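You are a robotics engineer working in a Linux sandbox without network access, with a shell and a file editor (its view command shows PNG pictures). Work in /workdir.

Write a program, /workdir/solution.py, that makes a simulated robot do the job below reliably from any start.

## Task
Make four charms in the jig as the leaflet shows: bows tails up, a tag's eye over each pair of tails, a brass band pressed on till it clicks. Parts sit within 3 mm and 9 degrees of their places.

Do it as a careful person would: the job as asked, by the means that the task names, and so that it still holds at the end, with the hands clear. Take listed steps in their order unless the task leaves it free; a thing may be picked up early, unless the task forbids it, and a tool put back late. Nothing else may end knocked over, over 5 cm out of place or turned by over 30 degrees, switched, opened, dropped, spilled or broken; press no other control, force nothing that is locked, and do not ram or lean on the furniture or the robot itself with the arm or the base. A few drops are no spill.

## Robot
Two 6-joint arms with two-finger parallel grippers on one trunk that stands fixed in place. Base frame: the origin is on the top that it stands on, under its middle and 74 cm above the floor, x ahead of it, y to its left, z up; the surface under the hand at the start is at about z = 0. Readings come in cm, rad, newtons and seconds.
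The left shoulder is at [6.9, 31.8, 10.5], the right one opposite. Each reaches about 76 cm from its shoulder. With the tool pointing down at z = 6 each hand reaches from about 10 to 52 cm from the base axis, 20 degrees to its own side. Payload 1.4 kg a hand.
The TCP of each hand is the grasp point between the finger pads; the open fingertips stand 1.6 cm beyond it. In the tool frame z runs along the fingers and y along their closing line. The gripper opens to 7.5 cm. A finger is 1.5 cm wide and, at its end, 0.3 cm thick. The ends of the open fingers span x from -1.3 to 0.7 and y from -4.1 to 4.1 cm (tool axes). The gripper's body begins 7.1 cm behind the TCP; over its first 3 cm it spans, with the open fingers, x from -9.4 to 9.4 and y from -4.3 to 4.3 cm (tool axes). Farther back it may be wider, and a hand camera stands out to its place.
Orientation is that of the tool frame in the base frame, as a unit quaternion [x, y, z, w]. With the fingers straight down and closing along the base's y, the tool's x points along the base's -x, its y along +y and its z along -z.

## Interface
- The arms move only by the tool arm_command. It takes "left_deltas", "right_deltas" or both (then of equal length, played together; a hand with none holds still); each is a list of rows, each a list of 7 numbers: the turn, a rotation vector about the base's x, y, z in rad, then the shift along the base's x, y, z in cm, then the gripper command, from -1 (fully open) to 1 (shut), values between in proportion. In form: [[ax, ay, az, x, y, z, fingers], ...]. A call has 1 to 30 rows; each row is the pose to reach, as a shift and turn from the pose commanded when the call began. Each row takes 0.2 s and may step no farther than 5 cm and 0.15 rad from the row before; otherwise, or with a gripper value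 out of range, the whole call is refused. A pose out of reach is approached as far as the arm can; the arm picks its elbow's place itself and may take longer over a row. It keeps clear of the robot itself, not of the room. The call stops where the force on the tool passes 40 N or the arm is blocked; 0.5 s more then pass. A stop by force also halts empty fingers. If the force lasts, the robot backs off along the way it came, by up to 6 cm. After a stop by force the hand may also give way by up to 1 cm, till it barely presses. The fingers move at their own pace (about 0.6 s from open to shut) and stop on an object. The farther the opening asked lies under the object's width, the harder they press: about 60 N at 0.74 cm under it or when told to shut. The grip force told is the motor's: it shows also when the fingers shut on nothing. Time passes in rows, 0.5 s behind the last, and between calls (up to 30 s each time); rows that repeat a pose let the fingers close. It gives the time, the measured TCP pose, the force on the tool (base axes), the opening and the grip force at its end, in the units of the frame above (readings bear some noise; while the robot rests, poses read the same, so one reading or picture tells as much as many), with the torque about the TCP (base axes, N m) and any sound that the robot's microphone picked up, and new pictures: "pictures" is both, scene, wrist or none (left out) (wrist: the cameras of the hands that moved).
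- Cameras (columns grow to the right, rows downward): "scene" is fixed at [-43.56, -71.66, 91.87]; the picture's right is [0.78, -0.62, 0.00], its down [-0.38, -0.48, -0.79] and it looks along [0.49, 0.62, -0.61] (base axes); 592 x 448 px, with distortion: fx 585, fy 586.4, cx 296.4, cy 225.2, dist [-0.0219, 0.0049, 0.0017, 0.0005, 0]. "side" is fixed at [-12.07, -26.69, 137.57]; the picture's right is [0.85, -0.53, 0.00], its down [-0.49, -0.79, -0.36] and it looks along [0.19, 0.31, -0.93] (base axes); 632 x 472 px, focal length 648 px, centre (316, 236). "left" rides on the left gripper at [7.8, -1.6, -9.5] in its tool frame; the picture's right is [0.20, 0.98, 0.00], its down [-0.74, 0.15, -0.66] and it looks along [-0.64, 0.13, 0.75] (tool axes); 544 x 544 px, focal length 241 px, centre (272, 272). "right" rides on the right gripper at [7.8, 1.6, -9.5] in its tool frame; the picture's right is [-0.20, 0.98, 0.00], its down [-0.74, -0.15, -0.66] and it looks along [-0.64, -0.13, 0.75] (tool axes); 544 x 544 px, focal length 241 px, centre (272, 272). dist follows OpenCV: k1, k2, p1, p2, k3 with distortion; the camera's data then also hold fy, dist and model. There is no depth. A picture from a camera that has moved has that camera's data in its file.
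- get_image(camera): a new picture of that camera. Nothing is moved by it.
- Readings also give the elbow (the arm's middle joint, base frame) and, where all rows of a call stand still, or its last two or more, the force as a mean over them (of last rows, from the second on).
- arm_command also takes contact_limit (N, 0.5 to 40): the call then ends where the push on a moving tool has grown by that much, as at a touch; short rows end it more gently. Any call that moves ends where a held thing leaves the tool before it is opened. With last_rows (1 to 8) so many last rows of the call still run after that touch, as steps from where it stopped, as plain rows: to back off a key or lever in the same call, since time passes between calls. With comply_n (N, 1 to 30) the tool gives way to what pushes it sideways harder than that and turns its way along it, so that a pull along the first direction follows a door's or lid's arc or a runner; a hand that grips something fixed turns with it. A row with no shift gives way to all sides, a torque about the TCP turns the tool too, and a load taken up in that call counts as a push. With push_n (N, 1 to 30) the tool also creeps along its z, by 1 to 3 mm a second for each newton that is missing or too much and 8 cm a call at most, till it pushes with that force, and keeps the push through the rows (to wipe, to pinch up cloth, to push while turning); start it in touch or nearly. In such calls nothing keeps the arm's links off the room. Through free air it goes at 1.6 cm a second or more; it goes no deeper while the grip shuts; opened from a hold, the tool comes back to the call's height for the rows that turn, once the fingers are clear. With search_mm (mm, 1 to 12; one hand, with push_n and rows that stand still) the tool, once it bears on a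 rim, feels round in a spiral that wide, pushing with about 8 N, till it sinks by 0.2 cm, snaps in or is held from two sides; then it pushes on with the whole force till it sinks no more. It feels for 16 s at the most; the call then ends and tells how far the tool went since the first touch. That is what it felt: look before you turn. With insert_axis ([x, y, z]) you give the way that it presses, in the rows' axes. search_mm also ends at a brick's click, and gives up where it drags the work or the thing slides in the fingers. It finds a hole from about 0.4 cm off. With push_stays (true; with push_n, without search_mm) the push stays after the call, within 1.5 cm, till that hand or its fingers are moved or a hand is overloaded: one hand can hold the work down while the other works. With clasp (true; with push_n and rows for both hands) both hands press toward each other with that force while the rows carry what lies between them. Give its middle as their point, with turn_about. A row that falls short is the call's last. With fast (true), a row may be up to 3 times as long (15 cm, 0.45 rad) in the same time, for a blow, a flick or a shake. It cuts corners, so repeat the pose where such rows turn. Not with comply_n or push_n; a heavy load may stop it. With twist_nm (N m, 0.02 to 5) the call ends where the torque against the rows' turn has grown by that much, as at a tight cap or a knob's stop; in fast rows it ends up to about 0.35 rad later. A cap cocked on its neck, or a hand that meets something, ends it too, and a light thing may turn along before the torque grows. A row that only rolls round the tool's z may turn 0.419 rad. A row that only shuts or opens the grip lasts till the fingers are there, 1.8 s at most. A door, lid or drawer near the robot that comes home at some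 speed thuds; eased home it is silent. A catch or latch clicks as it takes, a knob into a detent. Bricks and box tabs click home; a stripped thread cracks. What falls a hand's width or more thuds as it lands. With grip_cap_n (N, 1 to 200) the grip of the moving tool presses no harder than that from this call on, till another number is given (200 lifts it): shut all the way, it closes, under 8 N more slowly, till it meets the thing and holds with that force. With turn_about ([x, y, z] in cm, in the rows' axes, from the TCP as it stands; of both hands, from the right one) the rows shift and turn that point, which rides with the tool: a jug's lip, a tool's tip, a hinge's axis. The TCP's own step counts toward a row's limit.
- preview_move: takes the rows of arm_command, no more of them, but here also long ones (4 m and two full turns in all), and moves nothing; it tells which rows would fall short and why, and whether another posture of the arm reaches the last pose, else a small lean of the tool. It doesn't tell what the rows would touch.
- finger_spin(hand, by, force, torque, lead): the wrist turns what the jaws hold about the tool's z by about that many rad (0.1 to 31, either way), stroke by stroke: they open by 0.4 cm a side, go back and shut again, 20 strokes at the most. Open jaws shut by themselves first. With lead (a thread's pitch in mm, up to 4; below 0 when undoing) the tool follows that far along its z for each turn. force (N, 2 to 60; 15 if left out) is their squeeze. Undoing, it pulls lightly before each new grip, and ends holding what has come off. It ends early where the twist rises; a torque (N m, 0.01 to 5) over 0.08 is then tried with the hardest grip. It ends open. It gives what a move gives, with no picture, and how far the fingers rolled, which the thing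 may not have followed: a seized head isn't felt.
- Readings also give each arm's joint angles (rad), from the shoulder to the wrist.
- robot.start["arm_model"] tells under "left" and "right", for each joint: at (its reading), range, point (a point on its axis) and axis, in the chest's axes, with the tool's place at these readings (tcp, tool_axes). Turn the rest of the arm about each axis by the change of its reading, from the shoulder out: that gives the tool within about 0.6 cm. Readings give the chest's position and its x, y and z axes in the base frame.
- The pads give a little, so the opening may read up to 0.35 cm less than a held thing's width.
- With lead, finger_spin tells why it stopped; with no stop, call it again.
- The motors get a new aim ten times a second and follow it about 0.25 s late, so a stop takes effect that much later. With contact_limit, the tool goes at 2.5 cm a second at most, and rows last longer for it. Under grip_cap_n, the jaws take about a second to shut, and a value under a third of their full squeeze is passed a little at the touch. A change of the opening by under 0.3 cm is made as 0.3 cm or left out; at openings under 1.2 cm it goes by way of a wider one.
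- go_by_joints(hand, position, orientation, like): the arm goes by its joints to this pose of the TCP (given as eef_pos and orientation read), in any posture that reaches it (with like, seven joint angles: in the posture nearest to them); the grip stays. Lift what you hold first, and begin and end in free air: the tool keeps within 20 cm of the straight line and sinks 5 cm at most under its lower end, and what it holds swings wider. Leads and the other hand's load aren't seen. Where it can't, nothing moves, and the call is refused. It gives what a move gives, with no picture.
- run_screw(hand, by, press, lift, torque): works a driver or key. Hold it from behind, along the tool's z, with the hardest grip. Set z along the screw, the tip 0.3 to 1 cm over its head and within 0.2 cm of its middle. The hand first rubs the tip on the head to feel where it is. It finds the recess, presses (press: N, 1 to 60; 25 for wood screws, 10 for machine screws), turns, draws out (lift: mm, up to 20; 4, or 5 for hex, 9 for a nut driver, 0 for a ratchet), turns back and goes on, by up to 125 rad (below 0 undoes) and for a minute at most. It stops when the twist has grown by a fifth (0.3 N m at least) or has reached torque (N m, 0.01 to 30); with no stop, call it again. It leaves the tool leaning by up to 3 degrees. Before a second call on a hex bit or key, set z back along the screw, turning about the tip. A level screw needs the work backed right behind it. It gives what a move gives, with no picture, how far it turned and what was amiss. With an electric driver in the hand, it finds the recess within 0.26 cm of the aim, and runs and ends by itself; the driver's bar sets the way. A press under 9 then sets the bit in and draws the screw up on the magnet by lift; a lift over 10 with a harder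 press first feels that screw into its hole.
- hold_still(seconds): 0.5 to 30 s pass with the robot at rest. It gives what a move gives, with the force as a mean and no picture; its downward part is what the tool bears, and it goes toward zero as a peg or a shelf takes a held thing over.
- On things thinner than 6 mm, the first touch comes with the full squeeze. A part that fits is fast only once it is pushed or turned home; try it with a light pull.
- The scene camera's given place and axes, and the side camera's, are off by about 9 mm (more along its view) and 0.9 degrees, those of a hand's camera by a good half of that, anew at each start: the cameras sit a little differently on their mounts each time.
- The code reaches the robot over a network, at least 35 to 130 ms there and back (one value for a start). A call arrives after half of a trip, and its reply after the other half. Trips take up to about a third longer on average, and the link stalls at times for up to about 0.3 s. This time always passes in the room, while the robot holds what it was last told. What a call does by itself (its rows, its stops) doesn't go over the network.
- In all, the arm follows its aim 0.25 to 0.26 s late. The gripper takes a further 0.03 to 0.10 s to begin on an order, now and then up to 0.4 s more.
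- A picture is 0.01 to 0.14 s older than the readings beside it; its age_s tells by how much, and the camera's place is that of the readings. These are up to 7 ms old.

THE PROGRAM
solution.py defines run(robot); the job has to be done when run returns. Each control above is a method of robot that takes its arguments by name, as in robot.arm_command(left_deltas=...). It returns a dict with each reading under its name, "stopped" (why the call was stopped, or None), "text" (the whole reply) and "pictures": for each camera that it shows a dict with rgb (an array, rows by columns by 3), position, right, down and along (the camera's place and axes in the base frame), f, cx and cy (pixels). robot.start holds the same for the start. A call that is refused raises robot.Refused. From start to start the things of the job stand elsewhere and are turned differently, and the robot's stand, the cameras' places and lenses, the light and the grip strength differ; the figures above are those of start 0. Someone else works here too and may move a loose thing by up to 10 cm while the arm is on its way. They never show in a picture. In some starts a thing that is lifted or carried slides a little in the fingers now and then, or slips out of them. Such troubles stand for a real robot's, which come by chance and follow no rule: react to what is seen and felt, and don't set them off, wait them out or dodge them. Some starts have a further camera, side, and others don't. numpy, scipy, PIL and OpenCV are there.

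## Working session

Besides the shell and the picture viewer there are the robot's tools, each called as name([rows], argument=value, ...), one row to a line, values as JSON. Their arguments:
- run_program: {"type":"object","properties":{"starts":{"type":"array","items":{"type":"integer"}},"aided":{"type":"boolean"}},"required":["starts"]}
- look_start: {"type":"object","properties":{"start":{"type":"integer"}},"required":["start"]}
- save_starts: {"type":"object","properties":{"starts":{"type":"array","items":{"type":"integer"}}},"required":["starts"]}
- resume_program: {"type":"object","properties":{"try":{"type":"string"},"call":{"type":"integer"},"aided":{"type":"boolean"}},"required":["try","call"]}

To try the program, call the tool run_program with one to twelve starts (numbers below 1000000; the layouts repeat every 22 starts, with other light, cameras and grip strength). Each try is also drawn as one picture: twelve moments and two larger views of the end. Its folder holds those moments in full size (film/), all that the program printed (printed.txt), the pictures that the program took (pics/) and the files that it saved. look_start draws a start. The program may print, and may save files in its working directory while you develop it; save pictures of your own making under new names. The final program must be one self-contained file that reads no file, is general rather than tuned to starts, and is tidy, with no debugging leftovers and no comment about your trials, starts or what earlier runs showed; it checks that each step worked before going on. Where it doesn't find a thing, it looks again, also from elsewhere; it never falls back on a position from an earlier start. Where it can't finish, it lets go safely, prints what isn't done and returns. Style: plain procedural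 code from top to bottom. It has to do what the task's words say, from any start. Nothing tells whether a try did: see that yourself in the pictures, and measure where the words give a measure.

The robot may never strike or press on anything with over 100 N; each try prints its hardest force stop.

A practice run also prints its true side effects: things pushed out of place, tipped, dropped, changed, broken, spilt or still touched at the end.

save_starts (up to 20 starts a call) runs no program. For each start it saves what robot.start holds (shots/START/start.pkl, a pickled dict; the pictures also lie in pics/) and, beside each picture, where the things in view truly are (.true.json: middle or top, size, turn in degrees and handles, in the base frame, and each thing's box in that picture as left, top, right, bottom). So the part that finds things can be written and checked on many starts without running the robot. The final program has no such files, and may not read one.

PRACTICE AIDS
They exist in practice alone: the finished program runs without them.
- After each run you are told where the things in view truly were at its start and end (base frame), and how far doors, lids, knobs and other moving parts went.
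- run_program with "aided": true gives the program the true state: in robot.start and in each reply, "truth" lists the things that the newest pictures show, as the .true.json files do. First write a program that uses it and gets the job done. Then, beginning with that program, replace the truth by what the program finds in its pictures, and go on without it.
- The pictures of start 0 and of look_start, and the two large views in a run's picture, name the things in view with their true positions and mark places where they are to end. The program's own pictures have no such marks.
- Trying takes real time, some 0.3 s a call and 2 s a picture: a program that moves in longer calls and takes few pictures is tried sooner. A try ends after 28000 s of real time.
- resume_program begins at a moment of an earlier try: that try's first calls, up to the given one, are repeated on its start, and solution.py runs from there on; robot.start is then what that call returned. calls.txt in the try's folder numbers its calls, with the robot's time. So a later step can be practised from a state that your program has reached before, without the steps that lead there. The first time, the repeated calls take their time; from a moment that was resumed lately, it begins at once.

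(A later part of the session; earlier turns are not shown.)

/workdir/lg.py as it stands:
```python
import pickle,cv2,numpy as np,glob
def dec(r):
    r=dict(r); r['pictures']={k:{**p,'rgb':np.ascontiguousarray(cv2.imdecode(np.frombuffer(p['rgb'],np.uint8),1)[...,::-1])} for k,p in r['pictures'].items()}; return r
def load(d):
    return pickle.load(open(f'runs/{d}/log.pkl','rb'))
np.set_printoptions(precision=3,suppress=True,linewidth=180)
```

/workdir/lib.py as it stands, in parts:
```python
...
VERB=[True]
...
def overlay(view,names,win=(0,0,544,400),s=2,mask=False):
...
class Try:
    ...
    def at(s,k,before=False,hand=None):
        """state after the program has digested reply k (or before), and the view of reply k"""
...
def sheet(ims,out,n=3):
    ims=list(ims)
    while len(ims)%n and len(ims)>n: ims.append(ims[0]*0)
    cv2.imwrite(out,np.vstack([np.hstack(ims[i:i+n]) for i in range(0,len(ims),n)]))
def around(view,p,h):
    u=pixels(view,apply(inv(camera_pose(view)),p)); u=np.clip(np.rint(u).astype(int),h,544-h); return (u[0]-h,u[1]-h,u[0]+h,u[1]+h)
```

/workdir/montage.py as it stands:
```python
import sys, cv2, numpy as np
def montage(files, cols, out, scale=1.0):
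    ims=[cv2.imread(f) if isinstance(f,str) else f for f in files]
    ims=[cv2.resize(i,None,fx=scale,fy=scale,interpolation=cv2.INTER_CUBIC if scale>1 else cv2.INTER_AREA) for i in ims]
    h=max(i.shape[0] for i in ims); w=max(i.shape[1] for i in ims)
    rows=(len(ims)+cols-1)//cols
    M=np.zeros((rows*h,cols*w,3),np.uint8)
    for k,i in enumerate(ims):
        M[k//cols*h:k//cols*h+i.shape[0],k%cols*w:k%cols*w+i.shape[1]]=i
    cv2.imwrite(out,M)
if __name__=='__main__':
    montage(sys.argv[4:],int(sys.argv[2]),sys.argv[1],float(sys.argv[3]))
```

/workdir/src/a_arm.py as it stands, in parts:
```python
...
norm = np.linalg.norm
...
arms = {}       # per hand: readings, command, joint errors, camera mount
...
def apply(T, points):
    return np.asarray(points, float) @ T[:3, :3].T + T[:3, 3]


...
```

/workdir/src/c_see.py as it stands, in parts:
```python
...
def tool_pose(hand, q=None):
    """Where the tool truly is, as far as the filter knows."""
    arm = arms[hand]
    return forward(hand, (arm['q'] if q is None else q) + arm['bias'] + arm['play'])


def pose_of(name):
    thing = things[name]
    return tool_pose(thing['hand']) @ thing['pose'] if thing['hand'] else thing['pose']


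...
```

```bash
cd /workdir && awk '$1>=256 && $1<=305' runs/035_start163/trace.txt | grep -v "align \(jig\|holder\|rest\)" | cut -c1-220 | head -100
```

```text
256 press [ 0.8 -3.1 17.8] [21.33 12.75  5.06] False
257 press [ 1.  -2.5 20.6] [21.32 12.68  4.97] True
257 pressed 20.6 True
259 align band 15 32 0.47 4.0 [-0.001 -0.001 -0.    -0.081  0.093 -0.007] [0.004 0.004 0.012 0.016 0.012 0.02 ]
261 align band 15 37 0.41 0.1 [-0.    -0.     0.    -0.007  0.004 -0.003] [0.004 0.004 0.012 0.015 0.013 0.027]
261 result band 15 True True [-0.    -0.001  0.    -0.076  0.088 -0.002]
261 colour band 24 0.9166667
261 plan band 17 3 right 0.45662005502170894 [ 0. -0. -1.] [21.635  4.812  2.892]
261 travel right [ 35.288 -23.564  10.5  ] 2
262 align band 17 42 0.71 0.7 [-0.001 -0.004  0.    -0.037 -0.006  0.12 ] [0.005 0.007 0.06  0.039 0.044 0.137]
263 align band 17 41 0.66 4.8 [ 0.001 -0.006  0.002 -0.077  0.245  0.18 ] [0.005 0.007 0.06  0.036 0.054 0.113]
263 miss [ 0.145  0.009 -0.299] [-4.9 -0.4 -1. ] ['band 17']
263 bore band 17 0.3257391
264 align band 17 42 0.76 3.9 [ 0.    -0.008  0.001 -0.033  0.093  0.239] [0.005 0.007 0.06  0.034 0.049 0.088]
264 miss [-0.027 -0.102 -0.315] [1.2 0.2 2.3] ['band 17']
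265 align band 17 41 0.83 2.5 [ 0.    -0.006  0.001  0.004  0.062  0.147] [0.005 0.007 0.06  0.029 0.042 0.076]
265 miss [-0.063 -0.054 -0.32 ] [ 3.8  0.6 -0.4] ['band 17']
266 align band 17 41 0.73 0.6 [-0.001 -0.003  0.    -0.02   0.025  0.051] [0.005 0.006 0.06  0.027 0.039 0.071]
266 miss [ 0.084 -0.018  0.076] [1.1 0.6 0.7] ['band 17']
267 align band 17 42 0.79 1.8 [ 0.001 -0.005  0.001  0.076  0.101  0.013] [0.005 0.006 0.06  0.03  0.042 0.066]
267 miss [-0.009 -0.084  0.071] [0.2 0.6 0.6] ['band 17']
268 TROUBLE band 3 the fingers missed the band
271 travel right [ 17.472 -13.617  16.   ] 2
272 travel right [20.339 -9.521 20.   ] 1
273 travel right [ 25.696 -26.527  16.   ] 1
274 travel right [ 30.62  -25.659  20.   ] 1
275 travel right [ 23.321 -40.     16.   ] 1
276 travel right [ 27.651 -42.5    20.   ] 1
277 travel right [ 12.84  -48.794  16.   ] 1
278 travel right [ 14.551 -53.492  20.   ] 1
279 travel right [ 12.84  -48.794  16.   ] 1
280 travel left [17.482 13.602 15.997] 1
281 travel left [20.339  9.521 20.   ] 1
282 travel left [25.714 26.524 15.997] 1
283 travel left [30.62  25.659 20.   ] 1
284 travel left [23.336 40.009 15.997] 1
285 travel left [27.651 42.5   20.   ] 1
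286 travel left [12.846 48.81  15.997] 1
287 travel left [14.551 53.492 20.   ] 1
288 align leaflet 54 0.72 7.6 [ 0.001  0.01  -0.002 -0.377  0.071 -0.255] [0.003 0.003 0.003 0.091 0.047 0.124]
288 align leaflet 71 0.79 20.4 [ 0.02   0.001  0.008 -0.305  0.846  0.483] [0.002 0.003 0.001 0.036 0.04  0.054]
288 align leaflet 27 0.85 6.1 [ 0.     0.012 -0.01  -0.202 -0.09  -0.16 ] [0.004 0.004 0.002 0.08  0.163 0.176]
288 align leaflet 38 0.58 1.2 [ 0.001  0.    -0.005  0.091  0.025  0.045] [0.003 0.004 0.002 0.045 0.062 0.122]
288 align leaflet 0 0.0 0.0 [0. 0. 0. 0. 0. 0.] [0.006 0.009 0.006 0.367 0.194 0.211]
288 align leaflet 0 0.0 0.0 [0. 0. 0. 0. 0. 0.] [0.006 0.009 0.006 0.383 0.211 0.206]
288 align leaflet 0 0.0 0.0 [0. 0. 0. 0. 0. 0.] [0.008 0.006 0.006 0.333 0.304 0.355]
288 align leaflet 0 0.0 0.0 [0. 0. 0. 0. 0. 0.] [0.008 0.006 0.006 0.344 0.321 0.345]
288 align leaflet 59 0.75 20.3 [ 0.017 -0.     0.014  0.286  0.853 -0.237] [0.002 0.003 0.002 0.074 0.094 0.079]
288 align leaflet 61 0.92 5.1 [ 0.006 -0.001  0.004  0.181  0.296 -0.04 ] [0.002 0.003 0.002 0.072 0.099 0.087]
288 align leaflet 39 0.62 1.6 [ 0.003  0.002 -0.006 -0.181  0.003 -0.097] [0.004 0.003 0.003 0.097 0.169 0.13 ]
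288 align leaflet 42 0.64 1.4 [ 0.002 -0.002 -0.006 -0.027 -0.01   0.001] [0.004 0.003 0.003 0.084 0.183 0.141]
288 align leaflet 12 0.33 2.4 [-0.003  0.01  -0.003 -0.453 -0.162 -0.139] [0.006 0.004 0.005 0.14  0.209 0.168]
288 align leaflet 0 0.0 0.0 [0. 0. 0. 0. 0. 0.] [0.007 0.008 0.006 0.33  0.259 0.183]
288 align leaflet 0 0.0 0.0 [0. 0. 0. 0. 0. 0.] [0.009 0.005 0.006 0.258 0.339 0.3  ]
288 align leaflet 0 0.0 0.0 [0. 0. 0. 0. 0. 0.] [0.009 0.005 0.006 0.269 0.356 0.292]
288 parts brass [(array([ 35.5, -23.3,   0. ]), 6)]
288 parts red [(array([55. , 59.8,  0. ]), 1)]
288 plan band 17 3 right 0.4833031911256229 [ 0. -0. -1.] [21.635  4.814  2.891]
288 travel left [12.847 48.813 15.996] 1
289 travel right [ 35.284 -22.633  10.5  ] 1
290 align band 17 42 0.71 0.2 [-0.001 -0.001  0.    -0.079 -0.03   0.05 ] [0.005 0.007 0.06  0.028 0.059 0.14 ]
291 align band 17 42 0.6 0.1 [-0.001 -0.001  0.     0.015  0.014  0.011] [0.005 0.007 0.06  0.023 0.062 0.115]
291 miss [ 0.048 -0.03  -0.008] [0.5 0.  1. ] ['band 17']
291 bore band 17 0.32579118
292 align band 17 42 0.64 4.1 [-0.    -0.001  0.002 -0.038  0.182 -0.025] [0.005 0.007 0.06  0.024 0.06  0.096]
292 miss [-0.073 -0.182 -0.114] [ 0.1 -0.1  1.5] ['band 17']
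293 align band 17 42 0.74 1.9 [-0.002 -0.002  0.001  0.012  0.058 -0.072] [0.005 0.007 0.06  0.021 0.055 0.075]
293 miss [-0.087 -0.104 -0.086] [1.6 0.1 1.6] ['band 17']
294 align band 17 42 0.69 1.2 [-0.002 -0.003 -0.     0.    -0.026  0.031] [0.005 0.006 0.06  0.019 0.05  0.066]
294 miss [-0.1    0.076 -0.162] [ 0.4 -1.3  0. ] ['band 17']
295 align band 17 42 0.81 8.5 [-0.003 -0.004 -0.     0.017 -0.068  0.101] [0.005 0.006 0.06  0.018 0.045 0.061]
295 miss [-0.025 -0.004 -0.166] [-1.7  0.9 -0.2] ['band 17']
296 closed band 17 1.04 [-0.003 -0.003 -0.001 -0.027 -0.005 -0.164]
298 travel right [21.605  4.809 10.5  ] 2
300 miss [ 0.062 -0.046  0.019] [-2.3 -6.4 -1.8] ['jig']
301 miss [ 0.001 -0.07   0.095] [4.3 5.3 4.3] ['jig']
302 down band 17 1.6 [-0.031 -0.051  0.688] [1.3 0.3 4.7]
302 BLOCKED band 17 1.6 [-0.031 -0.051  0.688] 0.0 0.0
304 miss [-0.115  0.088  0.009] [-0.7 -2.5 -0.7] ['jig']
305 miss [-0.126 -0.064 -0.135] [1.4 0.9 1.7] ['jig']
```

```bash
cd /workdir && cat > g48.py <<'EOF'
from lib import *
VERB[0]=False
T=Try('035_start163'); ims=[]
for k in (184,186,187,188,262,265,267,268,290,294,295,296):
    v=T.at(k); r=T.L[k][2]; name='band 17'
    P=apply(pose_of(name),(0,0,.5))
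    c=[(t['name'],np.round(t['centre'],2),t.get('size')) for t in r.get('truth',[]) if 'crimp band' in t['name'] and 'box' not in t['name'] and norm(np.array(t['centre'])[:2]-P[:2])<3]
    print(k,'believed',P.round(2),'tool',tool_pose('right')[:3,3].round(2),'read',arms['right']['read'][:3,3].round(2),'gap',arms['right']['gap'],c)
    win=around(v,P,60)
    ims.append(overlay(v,[name],win,4))
sheet(ims,'v/a.png',4)
EOF
python3 g48.py | cut -c1-250
```

```text
184 believed [ 35.19 -23.57   0.5 ] tool [ 31.63 -24.39  10.43] read [ 32.43 -23.77  11.32] gap 2.19 [('brass crimp band', array([ 36.5, -23. ,   0.5]), [1.2, 1.2, 1.0])]
186 believed [ 35.28 -23.53   0.5 ] tool [ 34.53 -23.75   3.91] read [ 35.37 -23.02   4.63] gap 2.19 [('brass crimp band', array([ 36.5, -23. ,   0.5]), [1.2, 1.2, 1.0])]
187 believed [ 35.29 -23.55   0.5 ] tool [ 34.47 -23.76   1.99] read [ 35.33 -23.07   2.66] gap 2.19 [('brass crimp band', array([ 36.5, -23. ,   0.5]), [1.2, 1.2, 1.0])]
188 believed [ 35.29 -23.55   0.5 ] tool [ 34.56 -23.67   2.11] read [ 35.42 -22.98   2.79] gap 0.0 [('brass crimp band', array([ 36.9, -22.6,   0.5]), [1.2, 1.2, 1.0])]
262 believed [ 35.85 -22.91   0.5 ] tool [ 35.08 -23.77  10.44] read [ 35.89 -23.19  10.96] gap 2.05 [('brass crimp band', array([ 36.9, -22.6,   0.5]), [1.2, 1.2, 1.0])]
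265 believed [ 35.39 -22.69   0.5 ] tool [ 35.34 -22.74   3.48] read [ 36.5  -21.97   4.42] gap 2.05 [('brass crimp band', array([ 36.9, -22.6,   0.5]), [1.2, 1.2, 1.0])]
267 believed [ 35.29 -22.63   0.5 ] tool [ 35.27 -22.71   2.07] read [ 36.52 -21.91   2.92] gap 2.05 [('brass crimp band', array([ 36.9, -22.6,   0.5]), [1.2, 1.2, 1.0])]
268 believed [ 35.29 -22.63   0.5 ] tool [ 35.23 -22.7    2.05] read [ 36.48 -21.89   2.9 ] gap 0.0 [('brass crimp band', array([ 36.9, -22.6,   0.5]), [1.2, 1.2, 1.0])]
290 believed [ 36.02 -22.94   0.5 ] tool [ 35.05 -22.69  10.68] read [ 35.79 -22.1   11.19] gap 2.18 [('brass crimp band', array([ 36.9, -22.6,   0.5]), [1.2, 1.2, 1.0])]
294 believed [ 35.91 -22.77   0.5 ] tool [ 35.82 -22.69   1.84] read [ 36.81 -22.01   2.25] gap 2.18 [('brass crimp band', array([ 36.9, -22.6,   0.5]), [1.2, 1.2, 1.0])]
295 believed [ 35.85 -22.77   0.5 ] tool [ 35.83 -22.78   1.83] read [ 36.89 -22.16   2.35] gap 2.18 [('brass crimp band', array([ 36.9, -22.6,   0.5]), [1.2, 1.2, 1.0])]
296 believed [ 35.85 -22.77   0.5 ] tool [ 35.84 -22.74   1.84] read [ 36.89 -22.12   2.35] gap 1.04 [('brass crimp band', array([ 37. , -22.5,   0.5]), [1.2, 1.2, 1.0])]
```

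View /workdir/v/a.png

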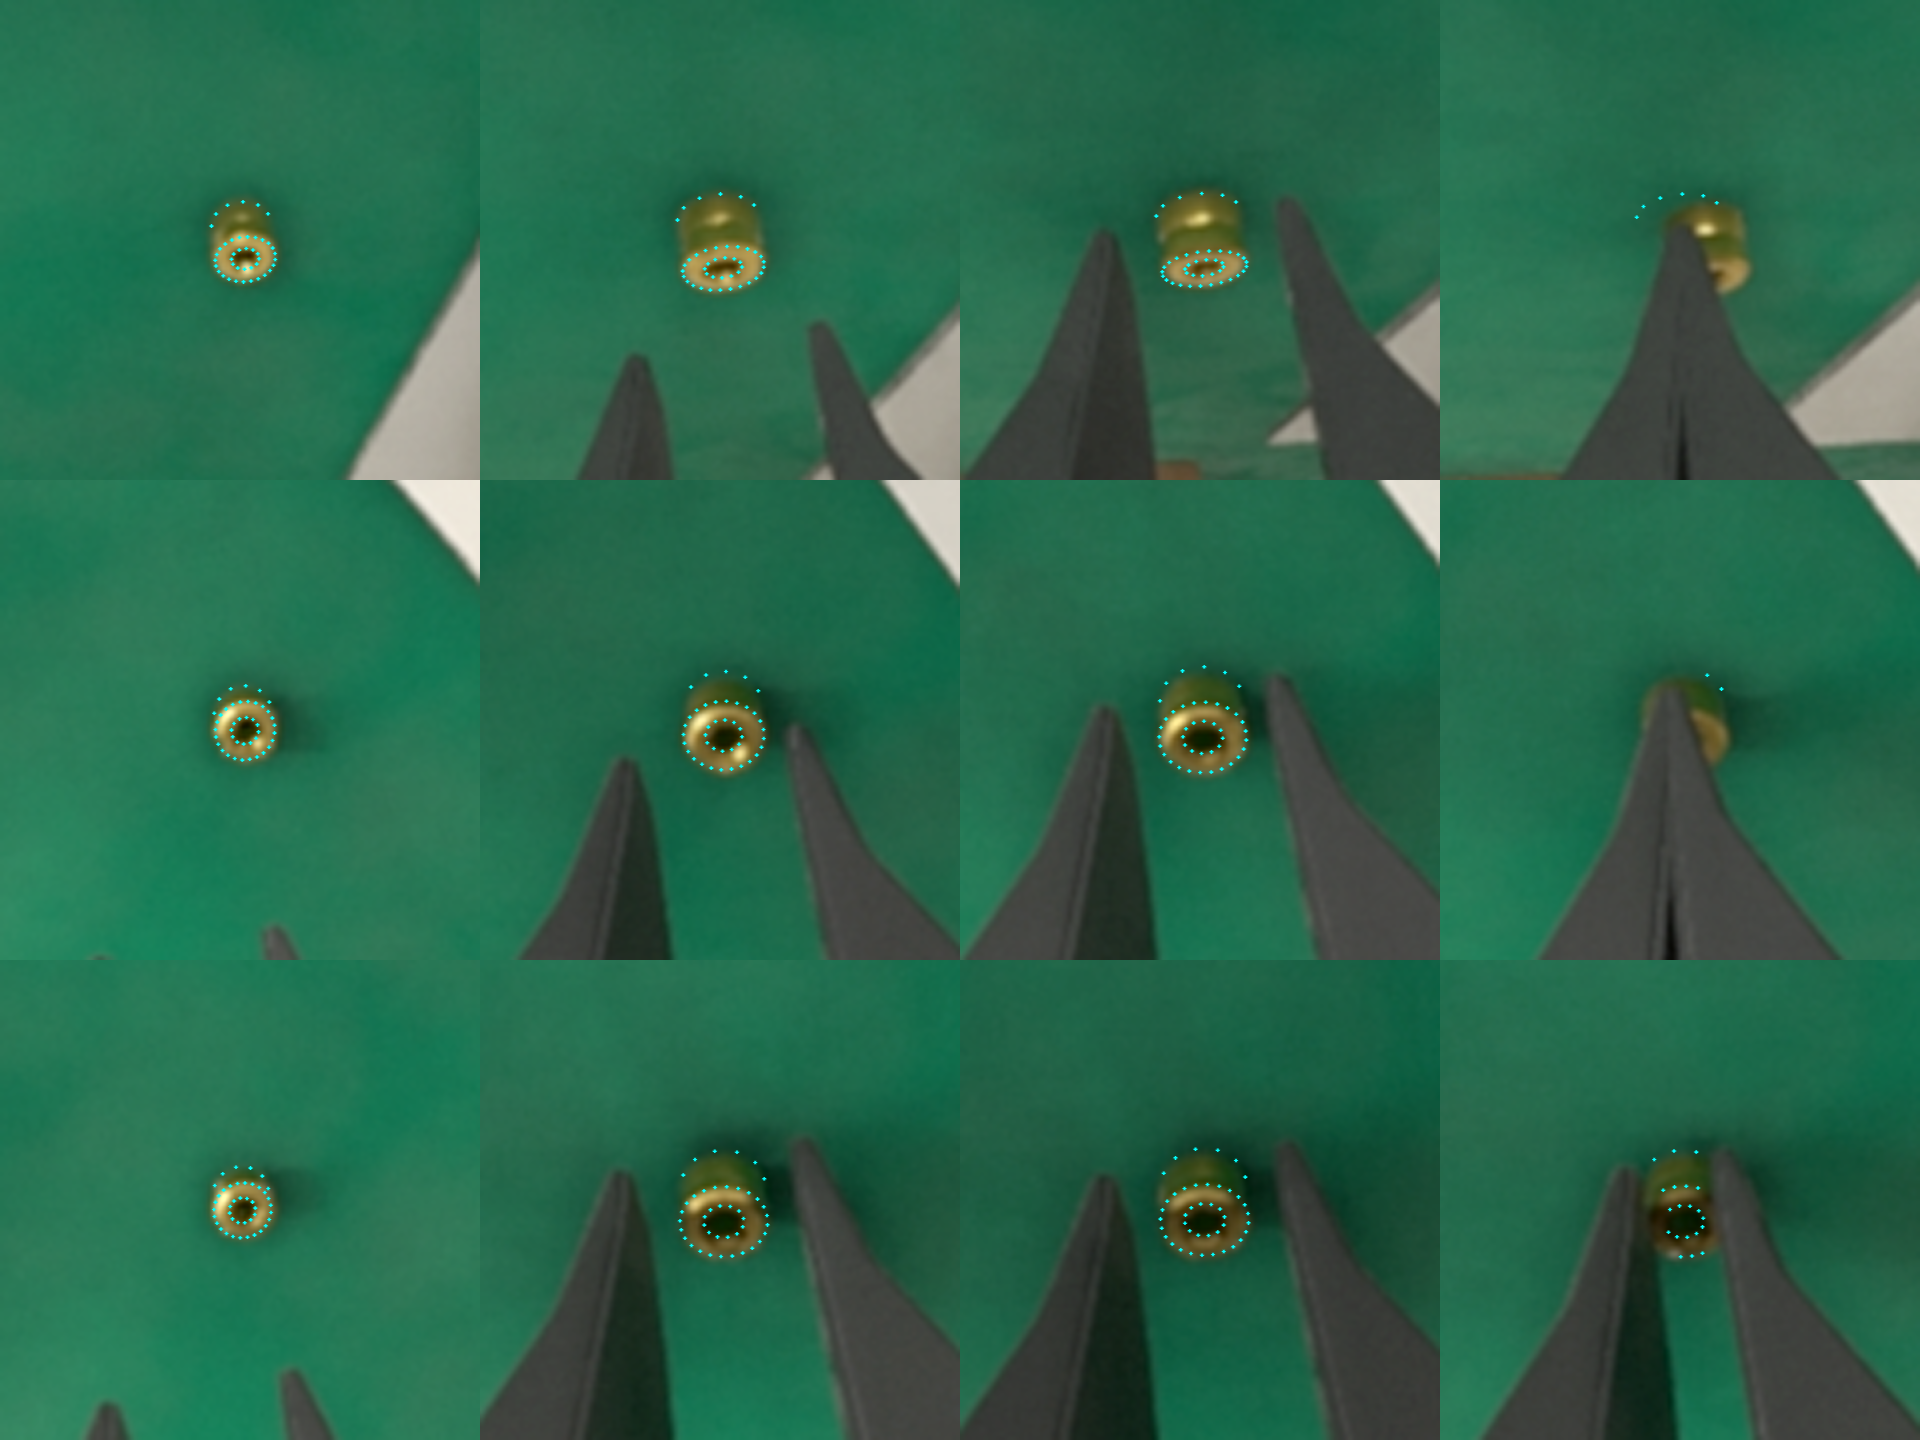

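```bash
cd /workdir && cat evt.py | head -40; python3 evt.py 035_start163 2>&1 | cut -c1-220 | head -30; python3 evt.py 035_start160 2>&1 | cut -c1-220 | head -30
```

```text
# places at which a thing shows up anew while no hand holds it
import sys
from lg import *
for d in sys.argv[1:]:
    L=load(d); known=[]; out=[]; cnt={}
    for k,(m,kw,r) in enumerate(L):
        if 'truth' not in r or 'left_eef_pos' not in r: continue
        for t in r['truth']:
            n=t['name'].split()[-1]; c=np.array(t.get('centre',t.get('top')))
            if any(np.linalg.norm(c-r[h+'_eef_pos'])<4.5 and r[h+'_finger_force']>3 and r[h+'_finger_gap']>0.05 for h in('left','right')): continue
            if any(a==n and np.linalg.norm(c-b)<0.6 for a,b in known): continue
            known.append((n,c)); cnt[n]=cnt.get(n,0)+1
            near=any(np.linalg.norm(c-r[h+'_eef_pos'])<4.5 for h in('left','right'))
            if cnt[n]>(4 if n in('bow','tag','band') else 1) and not(near and t['tilt']<12 and c[2]>2.5): out.append(f"{k}:{n}{c.tolist()} t{t['tilt']}{' near' if near else ''}")
    print(d,len(L),'; '.join(out[:8]))
035_start163 328 272:leaflet[44.0, 4.8, 13.3] t0
035_start160 278 
```

```bash
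cd /workdir && cat src/e_find.py
```

```text
# ---------------------------------------------------------------- finding things
# A part with a home rests at a known pose on a fixture. Parts with less doubt are taken first:
# it is low for a bow or tag that has strayed, and grows when a part was poorly seen or has given trouble.

NEAR, FAR, INWARD = (20, 16, 0), (25, 20, 16 * DEG), (23, 16, -22 * DEG)    # radius, height, lean
ROUNDS = (((45,), (NEAR, FAR)), ((-55, -10, 30, 70), (NEAR, FAR)), ((-85, -35, 15, 60, 100), (INWARD, NEAR)))
# Roll and pitch, in degrees, in which a part can rest on the bare table, and on or against a fixture.
RESTS = {'bow': ((0, 0), (0, 90), (90, 0), (129, 0)), 'tag': ((0, 0), (90, 0))}
TILTS = {'bow': [(roll, pitch) for pitch in (0, 25, 50, 70, 90) for roll in range(-180, 180, 30 + pitch // 3)],
         'tag': [(roll, pitch) for pitch in (0, 20, 40, 60, 80) for roll in range(-90, 90, 30)]}
LEVEL_BONUS = {'bow': 0.02, 'tag': 0.05}
STORES = {'holder': ('bow', SLOTS, 0.8), 'rest': ('tag', BERTHS, 1.8)}


def floor_at(point, reach=0.0):
    """The height of the table, or of a fixture, at or near this point."""
    top = 0.0
    for name in set(FIXTURES) & set(things):
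        boxes = SHAPES[name][0]
        xy = apply(inv(pose_of(name)), point)[:2]
        near = norm(np.maximum(np.maximum(boxes[:, 0, :2] - xy, xy - boxes[:, 1, :2]), 0), axis=1) <= reach
        top = max([top, *boxes[near, 1, 2]])
    return top


def rest_part(name, pose, leeway=0.3, tilt=0.003):
    """Notes that a part rests about that many cm from this pose, and tilted from it by about that much."""
    set_thing(name, pose, (tilt, tilt, leeway / 5, leeway, leeway, 3 * tilt))


def perched(point):
    """Whether a bow or tag with its middle at this point may lie on or against a fixture."""
    return floor_at(point, 2.7) > 0


def add_part(kind, pose, **facts):
    world['count'] += 1
    name = f"{kind} {world['count']}"
    rest_part(name, pose)
    things[name].update({'doubt': 0.0, 'lying': False, 'perched': False, **facts})
    return name


def follow_home(name):
    fixture, place = things[name]['home']
    rest_part(name, pose_of(fixture) @ place, 0.3 if things[name]['kind'] == 'tag' else 0.06)


def loose_parts(kind):
    return [name for name in things if things[name]['kind'] == kind and 'station' not in things[name]]


def room_from(fixture, pose):
    return gap_to_boxes(np.array([[*pose[:3, 3], 0]]), pose_of(fixture), SHAPES[fixture][0])[0]


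def on_ray(view, uv, height):
    camera = camera_pose(view)
    ray = camera[:3, :3] @ [*((uv - view['centre']) / view['f']), 1]
    return camera[:3, 3] + ray * (height - camera[2, 3]) / min(ray[2], -1e-3)


def silhouette(view, kind, X, shape, corner=(0, 0)):
    """The pixels of a window of the picture that a part covers, at pose X before the camera."""
    mask = np.zeros(shape, np.uint8)
    for hull in HULLS[kind]:
        uv = pixels(view, apply(X, hull)) - corner
        cv2.fillConvexPoly(mask, cv2.convexHull(np.rint(uv * 8).astype(np.int32)), 1, shift=3)
    return mask


def overlap(a, b):
    return np.count_nonzero(a & b) / (np.count_nonzero(a | b) + 1)


def on_leaflet(point, eye):
    """Whether the leaflet holds the point or lies between it and the eye."""
    pose, boxes = pose_of('leaflet'), SHAPES['leaflet'][0]
    return (gap_to_boxes(np.array([[*point, 0.3]]), pose, boxes)[0] < 0
            or behind(apply(inv(pose), [point]), apply(inv(pose), eye), boxes + [[-0.3], [0.3]])[0])


def new_colour(view, colour):
    """Where a picture shows a colour, and where it could: not on the hand, nor on parts at their homes."""
    mask = np.zeros(view['light'].shape, np.uint8)
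    for name, thing in things.items():
        if 'home' in thing and (thing['kind'] == 'band') == (colour == 'brass'):
            mask |= silhouette(view, thing['kind'], inv(camera_pose(view)) @ pose_of(name), mask.shape)
    margin = 9 if 'camera' in view else 17
    usable = ~gripper_mask(view) & (cv2.dilate(mask, np.ones((margin, margin))) == 0)
    return (colour_mask(view, colour) & usable).astype(np.uint8), usable


def blobs(view, colour):
    """The patches of a part's colour and size in a picture: the pose over which each lies, and its distance."""
    join, smallest, largest = (5, 0.5, 1.7) if colour == 'brass' else (13, 1.0, 4.0)
    camera = camera_pose(view)
    mask = cv2.morphologyEx(new_colour(view, colour)[0], cv2.MORPH_CLOSE, np.ones((join, join)))
    found = []
    for left, top, columns, rows, area in cv2.connectedComponentsWithStats(mask)[2][1:]:
        for level in (0, PLATE, 1.6):
            point = on_ray(view, np.array([left + (columns - 1) / 2, top + (rows - 1) / 2]), level + 0.85)
            if floor_at(point, 0.4) < level + 0.15:
                break
        size = np.sqrt(area) * apply(inv(camera), point)[2] / view['f']
        distance = norm(point - camera[:3, 3])
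        if (smallest < size < largest and distance < 60 and -8 < point[0] < 62
                and world['right edge'] < point[1] < world['left edge'] and not on_leaflet(point, camera[:3, 3])):
            found.append((shift(*point[:2], level), distance))
    return found


def sightings(views, colour):
    """The poses over which the pictures show something small of that colour, each with the number of such pictures."""
    groups = []
    for pose, distance in sorted([blob for view in views for blob in blobs(view, colour)], key=lambda blob: blob[1]):
        near = [group for group in groups if apart(group[0], pose) < (0.8 if colour == 'brass' else 2) + distance / 40]
        if near:
            near[0][1] += 1
        else:
            groups.append([pose, 1])
    trace('parts', colour, [(pose[:3, 3].round(1), count) for pose, count in groups])
    return groups


def red_windows(views, spot):
    """The red patch at this spot, cut from each picture that shows it, and the point where the rays to it meet."""
    windows, A, b = [], 0.01 * np.eye(3), 0.01 * spot
    for view in views:
        camera, (red, usable) = camera_pose(view), new_colour(view, 'red')
        uv = pixels(view, apply(inv(camera), spot))
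        corner = np.rint(np.clip(uv, 64, np.array(red.shape[::-1]) - 64)).astype(int) - 64
        window = np.s_[corner[1]:corner[1] + 128, corner[0]:corner[0] + 128]
        _, labels = cv2.connectedComponents(cv2.dilate(red[window], np.ones((15, 15))))
        at = np.argwhere(red[window])
        if len(at) > 60 and in_sight(view, uv):
            patch = red[window] * (labels == labels[tuple(at[norm(at[:, ::-1] + corner - uv, axis=1).argmin()])])
            windows.append((view, inv(camera), corner, patch, usable[window]))
            ray = on_ray(view, np.argwhere(patch).mean(0)[::-1] + corner, 0) - camera[:3, 3]
            across = np.eye(3) - np.outer(ray, ray) / (ray @ ray)
            A, b = A + across, b + across @ camera[:3, 3]
    return windows, np.linalg.solve(A, b)


def fit_stray(kind, windows, centre):
    """How well a bow or tag near centre can match these patches of red, its pose, and whether it rests level."""
    middle = SKINS[kind].mean(0)

    def score(pose):
        return np.mean([overlap(silhouette(view, kind, X @ pose, patch.shape, corner) & usable, patch)
                        for view, X, corner, patch, usable in windows])

    def refined(pose, steps):
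        best = score(pose)
        for size in (0.4, 0.4, 0.2, 0.2, 0.2, 0.1, 0.1, 0.05):
            for step in np.diag([0.5, 0.5, 0.5, 1, 1, 1])[steps] * size:
                pivot = shift(*apply(pose, middle))
                tries = [pivot @ to_pose(sign * step) @ inv(pivot) @ pose for sign in (1, -1)]
                best, pose = max([(best, pose)] + [(score(T), T) for T in tries], key=lambda fit: fit[0])
        return best, pose

    def fitted(tilts, floor=None):
        poses = [shift(*centre) @ turn('z', yaw * DEG) @ turn('y', pitch * DEG) @ turn('x', roll * DEG)
                 @ shift(*-middle) for roll, pitch in tilts for yaw in range(0, 360, 20)]
        if floor is not None:
            lowest = floor + 0.12 * (kind == 'bow')
            poses = [shift(z=lowest - apply(pose, SKINS[kind])[:, 2].min()) @ pose for pose in poses]
        steps = slice(6) if floor is None else slice(2, 5)
        return max((refined(pose, steps) for pose in sorted(poses, key=score)[-8:]), key=lambda fit: fit[0])

    floors = {floor_at(centre + (x, y, 0)) for x in (-0.8, 0, 0.8) for y in (-0.8, 0, 0.8)}
    fits = [(*fitted(RESTS[kind], floor), True) for floor in floors]
    if perched(centre):
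        fits.append((*fitted(TILTS[kind]), False))
    best, pose, level = max(fits, key=lambda fit: fit[0] + LEVEL_BONUS[kind] * fit[2])
    trace('stray', kind, len(windows), level, round(best, 2), apply(pose, middle), pose[2, :3], [round(fit[0], 2) for fit in fits])
    if pose[2, 0] > 0 and kind == 'bow':
        pose = pose @ turn('z', np.pi)
    if pose[2, 2] < 0 and kind == 'tag':
        pose = pose @ turn('x', np.pi) @ shift(z=-0.3)
    return best, pose, level


def sample(view, image, pose, points):
    uv = pixels(view, apply(inv(camera_pose(view)) @ pose, points)).astype(np.float32)
    return cv2.remap(image, uv[None, :, 0], uv[None, :, 1], cv2.INTER_LINEAR)[0]


def eye_ahead(view, pose):
    """Whether the dark spot of a tag's eye is at the end where this pose has it, rather than at the other."""
    shades = []
    for x in (EYE_X, -EYE_X):
        *eye, round_it = (sample(view, view['rgb'][..., 0], pose, circle(r, 0.27, x)) for r in (0.05, 0.15, 0.28, 0.5))
        shades.append(np.min(eye) / (np.median(round_it) + 1))
    trace('eye', shades)
    return shades[0] <= shades[1]


def looks_upright(view, name):
    """Whether a band shows the dark rim of its bore inside its top."""
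    bore = sample(view, view['rgb'][..., 0], pose_of(name), circle(0.2, 0.92))
    top = sample(view, view['rgb'][..., 0], pose_of(name), circle(0.5, 0.97))
    trace('bore', name, np.median(bore / (top + 1)))
    return np.median(bore / (top + 1)) < 0.85


def held_bow(view, pose):
    """A bow's pose in the hand, where it may have turned or slid from this one; the grip distorts its loops."""
    X = inv(arms[view['hand']]['mount'])
    corner = np.rint(pixels(view, apply(X @ pose, (0, 0, 0.9)))).astype(int) - 48
    window = np.s_[corner[1]:corner[1] + 96, corner[0]:corner[0] + 96]
    usable, red = ~gripper_mask(view)[window], colour_mask(view, 'red')[window]

    def match(twist, slide, squash):
        T = X @ np.diag([1, squash, 1, 1]) @ pose @ turn('z', twist) @ shift(z=-slide)
        return overlap(silhouette(view, 'bow', T, red.shape, corner)[usable], red[usable])

    score, twist, slide = max((match(twist, slide, squash), twist, slide) for twist in np.arange(-45, 46, 1.5) * DEG
                              for slide in np.arange(-0.9, 1.3, 0.15) for squash in (0.58, 0.66, 0.85))
    skew = np.sin(2 * yaw_of(inv(pose)))
    twist -= 10 * DEG * skew
    trace('twist', round(score, 2), twist / DEG, round(slide, 2), yaw_of(inv(pose)) / DEG)
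    turned, slid = abs(twist) > (3.5 + 3 * abs(skew)) * DEG, slide > 0.4
    trace('SLID' if score > 0.65 and (turned or slid) else 'firm', twist / DEG, slide)
    return pose @ turn('z', twist * turned) @ shift(z=-0.85 * slide * slid) if score > 0.65 else pose


def shows_part(view, kind, pose):
    """Whether a picture shows a part's colour where the part would be at that pose."""
    points = {'bow': [(0, 0, z) for z in (2.3, 2.7, 3.1, 3.5)] + [(0, y, 1.3) for y in (-1.7, -1.1, 1.1, 1.7)],
              'tag': [(x, y, 0.3) for x in (-2, -1, 0, 1) for y in (-0.5, 0.5)],
              'band': np.vstack([circle(0.45, 0.7), circle(0.45, 1.0)])}[kind]
    points = np.array(points)[in_sight(view, pixels(view, apply(inv(camera_pose(view)) @ pose, points)))]
    mask = colour_mask(view, 'brass on red' if kind == 'band' else 'red').astype(np.float32)
    mask = cv2.dilate(mask, np.ones((3, 3)))
    share = sample(view, mask, pose, points).mean() if len(points) > 3 else 0.0
    trace('colour', kind, len(points), share)
    return share > 0.6


def find_bands(views):
    """Notes the bands that the pictures show and that are not known yet; shaded wood can pass for brass."""
    for pose, count in sightings(views, 'brass'):
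        if all(apart(pose, pose_of(name)) > 1.6 for name in loose_parts('band')):
            on_wood = any(room_from(store, pose) < 0.8 for store in STORES if store in things)
            misses = sum(apart(pose, empty) < 2 for empty in world['empty'])
            add_part('band', pose, doubt=3 / count ** 2 + 3.5 * on_wood + 3 * misses)


def find_jig(views):
    """Finds the jig in single pictures, since the arms' errors are not known yet."""
    seen = False
    matches = [(*best_match([view], 'jig'), view) for view in views]
    for score, pose, view in sorted(matches, key=lambda match: -match[0]):
        if not seen:
            set_thing('jig', pose, ON_TABLE)
        seen |= score > 0.4 and align(view, 'jig', (16, 8, 4, 2), 0.7, best_match([view], 'jig')[1])
    if not seen:
        things.pop('jig', None)


def find_fixture(views, name):
    """Finds a thing that stands loose on the table, or finds it again if it was moved."""
    before = dict(things.get(name, {}))
    if before and sum(align(view, name, (10, 5, 2), 0.7) for view in views):
        return
    score, pose = best_match(views, name)
    trace('fixture', name, score, pose[:2, 3])
    if score < 0.62:
        return
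    if before and name in STORES and pose[:3, 0] @ before['pose'][:3, 0] < 0:
        pose = pose @ turn('z', np.pi)
    set_thing(name, pose, (0.001, 0.001, 0.06, 1, 1, 0.01))
    if not sum(align(view, name, (10, 5, 2), 0.7) for view in views):
        del things[name]
        things.update({name: before} if before else {})
    elif name in STORES and not before:
        kind, places, z = STORES[name]
        for x, y in places:
            add_part(kind, pose_of(name) @ shift(x, y, z), home=(name, shift(x, y, z)))


def take_stock(views):
    """Brings what is known of the table and of the things on it up to date."""
    if 'jig' not in things:
        find_jig(views)
    for name in ('leaflet', 'holder', 'rest') if 'jig' in things else ():
        find_fixture(views, name)
    world['green'] |= top_map(views, 'green', 0.0) > 0.3
    across = GRID[0, world['green'][(GRID[:, 0, 0] > 0) & (GRID[:, 0, 0] < 65)].sum(0) * CELL > 4, 1]
    world['left edge'], world['right edge'] = across.max(initial=40), across.min(initial=-40)
    for name in things:
        if 'home' in things[name]:
            follow_home(name)
    for hand in HANDS:
        arms[hand]['parking'] = parking(hand)
    if 'leaflet' in things:
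        find_bands(views)


def look_round(swings, rings):
    """Takes pictures with each arm turned by these angles toward its own side."""
    views = []
    for hand in HANDS[::-1]:
        park(other(hand))
        arms[hand]['grip'] = -1.0
        for q in [polar(hand, swing * DEG * SIDE[hand], *ring) for swing in swings for ring in rings]:
            if clearance(hand, q, 7.5) > 1.5 and travel(hand, forward(hand, q), pictures='wrist'):
                views.append(view_of(hand, world['reply']['pictures'][hand]))
    return views


def first_look():
    """Draws both arms in and looks ahead and inward, where the arms have room at any stand."""
    play({hand: joint_path(hand, [polar(hand, arms[hand]['q'][0], *NEAR)]) for hand in HANDS})
    views = []
    for left, right in (((0, FAR), (0, FAR)), ((0, NEAR), (35, FAR)), ((0, NEAR), (65, NEAR)), ((-35, FAR), (0, NEAR)),
                        ((-65, NEAR), (0, NEAR))):
        goals = {hand: polar(hand, swing * DEG, *ring) for hand, (swing, ring) in zip(HANDS, (left, right))}
        moves = {hand: joint_path(hand, [q]) for hand, q in goals.items() if norm(q - arms[hand]['q']) > 0.1}
        reply = play(moves, pictures='wrist')
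        views += [view_of(hand, reply['pictures'][hand]) for hand in moves]
    return views


def survey():
    """Looks round, more widely each time, until everything is found."""
    views = first_look()
    for hand in HANDS:
        calibrate_mount(hand, [view for view in views if view['hand'] == hand])
    take_stock(views)
    for swings, rings in ROUNDS:
        for name in loose_parts('band'):
            del things[name]
        views += look_round(swings, rings)
        take_stock(views)
        missing = {*FIXTURES, 'leaflet'} - set(things)
        if not missing and len(loose_parts('band')) >= len(STATIONS):
            break
    require(not missing, f"the {' and the '.join(sorted(missing))} could not be found")
```

```bash
cd /workdir && cat src/b_shapes.py
```

```text
# ---------------------------------------------------------------- shapes
# A shape is a set of boxes, which hide things and must be kept clear of, and a
# table of points on its edges. A row of that table holds: the point, the edge's
# direction, its outward side, the change of colour to that side (0: any), when
# it is an outline (1: its wall faces the camera, -1: faces away, 0: always) and,
# for a point on the axis of a round rod, the rod's radius and the angle round its end.

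ANY, DARKER, LIGHTER = (0, 0, 0), (-0.58, -0.58, -0.58), (0.58, 0.58, 0.58)
GREENER, REDDER, BLUER = (-0.7, 0.7, 0), (0.7, -0.7, 0), (-0.4, -0.2, 0.9)
STATIONS = (9.9, 3.3, -3.3, -9.9)
POCKET_X, SADDLE_X, PLATE, SEAT = 2.05, -1.9, 0.8, 2.6
EYE_X = 1.9
FIXTURES = ('jig', 'holder', 'rest')
SLOTS = [(x, y) for x in (-3.2, 3.2) for y in (3.6, -3.6)]
BERTHS = [(-3.0, y) for y in (6.6, 2.2, -2.2, -6.6)]


def box(x0, x1, y0, y1, z0, z1):
    return [[x0, y0, z0], [x1, y1, z1]]


def edge(a, b, out, colour, when=0, spacing=0.45):
    a, b = np.array(a, float), np.array(b, float)
    count = max(1, round(norm(b - a) / spacing) - 1)
    return [[*(a + (b - a) * (k + 1) / (count + 1)), *(b - a), *out, *colour, when, 0, 0]
            for k in range(count)]


def rim(x0, x1, y0, y1, z, colour, when=0):
    corners = [(x0, y0, z), (x0, y1, z), (x1, y1, z), (x1, y0, z)]
    sides = [(-1, 0, 0), (0, 1, 0), (1, 0, 0), (0, -1, 0)]
    return [row for k in range(4) for row in edge(corners[k], corners[(k + 1) % 4], sides[k], colour, when)]


def arc(x, y, z, radius, colour, when=0, angles=range(0, 360, 30)):
    return [[x + radius * c, y + radius * s, z, -s, c, 0, c, s, 0, *colour, when, 0, 0]
            for c, s in ((np.cos(a * DEG), np.sin(a * DEG)) for a in angles)]


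def rod(heights, radius, colour, angles=(0, 180)):
    return [[0, 0, z, 0, 0, 1, 0, 0, 0, *colour, 0, radius, a * DEG] for z in heights for a in angles]


def slab(x, y, height):
    return rim(-x, x, -y, y, height, GREENER, -1) + rim(-x, x, -y, y, 0, GREENER, 1)


def jig_shape():
    boxes, edges = [box(-4.25, 4.25, -15, 15, 0, PLATE)], slab(4.25, 15, PLATE)
    edges += rim(-4.055, -2.945, -5.52, 5.52, PLATE, ANY)
    for x in (-3.25, 3.25):
        for y in (-14, 14):
            boxes.append(box(x - 0.4, x + 0.4, y - 0.4, y + 0.4, PLATE, 1.02))
            edges += arc(x, y, 1.02, 0.41, LIGHTER, -1)
    for y in STATIONS:
        x0, x1 = SADDLE_X - 0.55, SADDLE_X + 0.55
        boxes += [box(POCKET_X - 1, POCKET_X + 1, y - 2.9, y + 2.9, PLATE, 1.7),
                  box(x0, x1, y - 1.4, y + 1.4, PLATE, SEAT),
                  box(x0, x1, y - 1.4, y - 1, SEAT, 3.3), box(x0, x1, y + 1, y + 1.4, SEAT, 3.3)]
        edges += rim(POCKET_X - 1, POCKET_X + 1, y - 2.9, y + 2.9, 1.7, DARKER)
        edges += rim(x0, x1, y - 1, y + 1, SEAT, DARKER)[:3] + rim(x0, x1, y - 1, y + 1, SEAT, DARKER)[4:7]
        for side in (-1, 1):
            edges += edge((x0, y + side * 1.4, 3.3), (x1, y + side * 1.4, 3.3), (0, side, 0), DARKER, 0, 0.3)
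    return boxes, edges


def holder_shape():
    edges = slab(5.2, 7.2, 1.6)
    for x, y in SLOTS:
        edges += rim(x - 0.6, x + 0.6, y - 2.5, y + 2.5, 1.6, LIGHTER, 1)
    return [box(-5.2, 5.2, -7.2, 7.2, 0, 1.6)], edges


def rest_shape():
    boxes = [box(-6.6, 6.6, -8.8, 8.8, 0, 0.8)] + [box(x - 0.3, x + 0.3, -8.3, 8.3, 0.8, 1.8) for x in (-4.8, -1.3)]
    return boxes, slab(6.6, 8.8, 0.8)


def leaflet_shape():
    slope = np.tan(30 * DEG)
    edges = edge((0, -21, 0.15), (0, 21, 0.15), (-1, 0, 0), GREENER, 0, 1.0)
    for y in (-21.05, 21.05):
        edges += edge((0, y, 0.15), (10 * slope, y, 10.15), (0, np.sign(y), 0), GREENER, 0, 0.7)
    return [box(z * slope, 19.5, -21, 21, z, z + 1.5) for z in np.arange(0, 26, 1.5)], edges


def bow_shape():
    edges = rod(np.arange(2.3, 3.6, 0.2), 0.2, GREENER) + rod([3.64], 0.2, GREENER, (60, 90, 120))
    edges += rod(np.arange(0.9, 1.7, 0.2), 0.36, REDDER)
    return [box(-0.4, 0.4, -2.3, 2.3, 0, 1.8), box(-0.22, 0.22, -0.22, 0.22, 1.8, 4.0)], edges


def tag_shape():
    edges = []
    for z, when in ((0, 1), (0.3, -1)):
        for side in (-1, 1):
            edges += edge((-1.8, side * 0.9, z), (1.8, side * 0.9, z), (0, side, 0), GREENER, when, 0.3)
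            edges += arc(side * 1.7, 0, z, 0.9, GREENER, when, np.arange(-75, 76, 15) + 90 - side * 90)
    return [box(-2.4, 2.4, -0.8, 0.8, 0, 0.3)], edges


def band_shape():
    edges = arc(0, 0, 0.92, 0.59, BLUER, 0, range(0, 360, 15)) + arc(0, 0, 0.06, 0.59, BLUER, 1, range(0, 360, 30))
    edges += arc(0, 0, 0.9, 0.27, LIGHTER)
    return [box(-0.55, 0.55, -0.55, 0.55, 0, 0.95)], edges


SHAPES = {kind: tuple(np.array(rows, float) for rows in make())
          for kind, make in (('jig', jig_shape), ('holder', holder_shape), ('rest', rest_shape),
                             ('leaflet', leaflet_shape), ('bow', bow_shape), ('tag', tag_shape),
                             ('band', band_shape))}


def circle(radius, z, x=0.0):
    return np.array([(x + radius * np.cos(a), radius * np.sin(a), z) for a in np.arange(12) * 30 * DEG])


# Per part: points round each of its convex pieces that show its colour.
LOOP = np.array([(0.3 * np.cos(b), 1.2 + 0.88 * np.sin(b) * np.cos(a), 0.9 + 0.78 * np.sin(b) * np.sin(a))
                 for a in np.arange(0, 360, 30) * DEG for b in np.arange(30, 151, 30) * DEG])
HULLS = {'bow': (LOOP, LOOP * [1, -1, 1], np.vstack([circle(0.18, z) for z in (1.8, 2.5, 3.2, 3.8)])),
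         'tag': (np.vstack([circle(0.85, z, x) for x in (-1.7, -0.6, 0.6, 1.7) for z in (0, 0.3)]),),
         'band': (np.vstack([circle(0.6, 0), circle(0.6, 1)]),)}
SKINS = {kind: np.vstack(hulls) for kind, hulls in HULLS.items()}

# Corners of the two fingers of the right hand, y counted outward from the pad; the left hand is its mirror image.
FINGERS = np.array([
    [[0.54, 0.027, 1.547], [0.615, 0.276, 1.556], [0.66, 0.76, -1.265], [0.702, 2.366, -5.161],
     [-0.675, -0.025, 1.327], [-3.902, 0.129, -2.667]],
    [[0.522, 0.026, 1.545], [0.601, 0.286, 1.553], [0.609, 0.768, -1.171], [0.597, 2.441, -5.167],
     [-0.608, -0.028, 1.404], [-4.061, 0.138, -2.484]]])
TIP = 1.6


def finger_edges(hand, gap):
    rows = []
    for corners, side, inner_gap in zip(FINGERS, (-SIDE[hand], SIDE[hand]), (4.8, 0.8)):
        c = (corners + [0, gap / 2, 0]) * [1, side, 1]
        rows += edge(c[0], c[1], (0, 0, 1), ANY, 0, 0.08)
        rows += edge(c[1], c[2], (0, side, 0), ANY, 0, 0.22) + edge(c[2], c[3], (0, side, 0), ANY, 0, 0.3)
        if gap > inner_gap:
            rows += edge(c[0], c[4], (0, -side, 0), ANY, 0, 0.25) + edge(c[4], c[5], (0, -side, 0), ANY, 0, 0.35)
    return np.array(rows)
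```

```bash
cd /workdir && cat > g49.py <<'EOF'
# leaflet's true pose over time
import sys
from lg import *
for d in sys.argv[1:]:
    L=load(d); last=None; lastk=0
    for k,(m,kw,r) in enumerate(L):
        for t in r.get('truth',[]):
            if t['name'].endswith('leaflet'):
                c=(tuple(t.get('centre',t.get('top'))),t.get('turn'),t.get('tilt'))
                if c!=last: print(d,'last same',lastk,'now',k,c)
                last=c; lastk=k
EOF
python3 g49.py 035_start163 | cut -c1-200; awk '$1>=188 && $1<=215' runs/035_start163/trace.txt | grep -v "align \(jig\|holder\|rest\)" | cut -c1-160 | head -60
```

```text
035_start163 last same 0 now 0 ((44.1, 2.7, 13.3), None, 0)
035_start163 last same 271 now 272 ((44.0, 4.8, 13.3), None, 0)
188 TROUBLE band 1 the fingers missed the band
191 travel right [ 17.472 -13.617  16.   ] 1
192 travel right [20.339 -9.521 20.   ] 1
193 travel right [ 25.696 -26.527  16.   ] 1
194 travel right [ 30.62  -25.659  20.   ] 1
195 travel right [ 23.321 -40.     16.   ] 1
196 travel right [ 27.651 -42.5    20.   ] 1
197 travel right [ 12.84  -48.794  16.   ] 1
198 travel right [ 14.551 -53.492  20.   ] 1
199 travel right [ 12.84  -48.794  16.   ] 1
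200 travel left [17.486 13.596 15.995] 1
201 travel left [20.339  9.521 20.   ] 1
202 travel left [25.721 26.523 15.995] 1
203 travel left [30.62  25.659 20.   ] 1
204 travel left [23.342 40.013 15.995] 1
205 travel left [27.651 42.5   20.   ] 1
206 travel left [12.849 48.818 15.995] 1
207 travel left [14.551 53.492 20.   ] 1
208 align leaflet 53 0.75 1.9 [-0.006  0.001 -0.004  0.067 -0.351 -0.152] [0.003 0.003 0.003 0.094 0.039 0.124]
208 align leaflet 71 0.83 2.1 [ 0.006 -0.001  0.003 -0.037  0.076  0.266] [0.002 0.003 0.002 0.035 0.029 0.053]
208 align leaflet 27 0.96 8.0 [-0.006 -0.    -0.01   0.353 -0.392 -0.266] [0.003 0.004 0.002 0.059 0.065 0.121]
208 align leaflet 39 0.64 1.6 [-0.001 -0.006 -0.001  0.282 -0.051  0.041] [0.003 0.004 0.002 0.048 0.057 0.125]
208 align leaflet 0 0.0 0.0 [0. 0. 0. 0. 0. 0.] [0.006 0.009 0.006 0.372 0.199 0.212]
208 align leaflet 0 0.0 0.0 [0. 0. 0. 0. 0. 0.] [0.006 0.009 0.006 0.387 0.216 0.209]
208 align leaflet 0 0.0 0.0 [0. 0. 0. 0. 0. 0.] [0.009 0.006 0.006 0.341 0.309 0.357]
208 align leaflet 0 0.0 0.0 [0. 0. 0. 0. 0. 0.] [0.009 0.006 0.006 0.352 0.327 0.35 ]
208 align leaflet 57 0.96 1.8 [-0.004 -0.004 -0.002  0.055 -0.079  0.267] [0.002 0.003 0.002 0.034 0.022 0.036]
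208 align leaflet 66 0.97 1.7 [-0.003 -0.004  0.002  0.237 -0.071  0.139] [0.002 0.003 0.002 0.026 0.023 0.032]
208 align leaflet 38 1.0 2.3 [ 0.005 -0.001  0.003  0.097  0.256 -0.086] [0.003 0.003 0.002 0.084 0.017 0.113]
208 align leaflet 42 1.0 1.7 [ 0.003 -0.005 -0.002  0.178  0.076  0.057] [0.003 0.003 0.002 0.074 0.017 0.122]
208 align leaflet 13 0.38 5.9 [ 0.006  0.004  0.005  0.022  0.377 -0.371] [0.004 0.004 0.005 0.105 0.037 0.09 ]
208 align leaflet 0 0.0 0.0 [0. 0. 0. 0. 0. 0.] [0.007 0.008 0.006 0.329 0.257 0.183]
208 align leaflet 0 0.0 0.0 [0. 0. 0. 0. 0. 0.] [0.009 0.005 0.006 0.261 0.34  0.302]
208 align leaflet 0 0.0 0.0 [0. 0. 0. 0. 0. 0.] [0.009 0.005 0.006 0.273 0.357 0.294]
208 parts brass [(array([11.6, 15.9,  0. ]), 3), (array([  4.5, -14.2,   0. ]), 3), (array([ 36.1, -23.2,   0. ]), 6)]
208 parts red []
208 plan band 14 1 left 0.370137341691166 [ 0. -0. -1.] [21.87  18.012  2.884]
208 travel left [11.54  16.207 10.5  ] 1
209 align band 14 42 0.81 0.1 [-0.     0.     0.     0.014 -0.075 -0.002] [0.004 0.004 0.06  0.016 0.011 0.03 ]
210 align band 14 42 0.83 0.4 [-0.    -0.    -0.    -0.014  0.008 -0.006] [0.004 0.004 0.06  0.016 0.009 0.027]
210 miss [-0.01  -0.148 -0.037] [0.9 0.5 2.1] ['jig', 'band 14']
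210 bore band 14 0.26234913
211 align band 14 42 0.81 0.9 [ 0.    -0.001  0.    -0.013 -0.016 -0.007] [0.004 0.004 0.06  0.017 0.009 0.025]
211 miss [-0.03  -0.004 -0.161] [-2.2  1.3  0.5] ['jig', 'band 14']
212 align band 14 42 0.81 1.0 [-0.    -0.001  0.001 -0.006 -0.011 -0.017] [0.004 0.004 0.06  0.018 0.009 0.024]
212 miss [ 0.027  0.067 -0.09 ] [-0.7 -1.   1.8] ['jig', 'band 14']
213 closed band 14 1.1 [ 0.007 -0.    -0.     0.004 -0.055 -0.143]
215 travel left [21.886 18.012 10.5  ] 1
```

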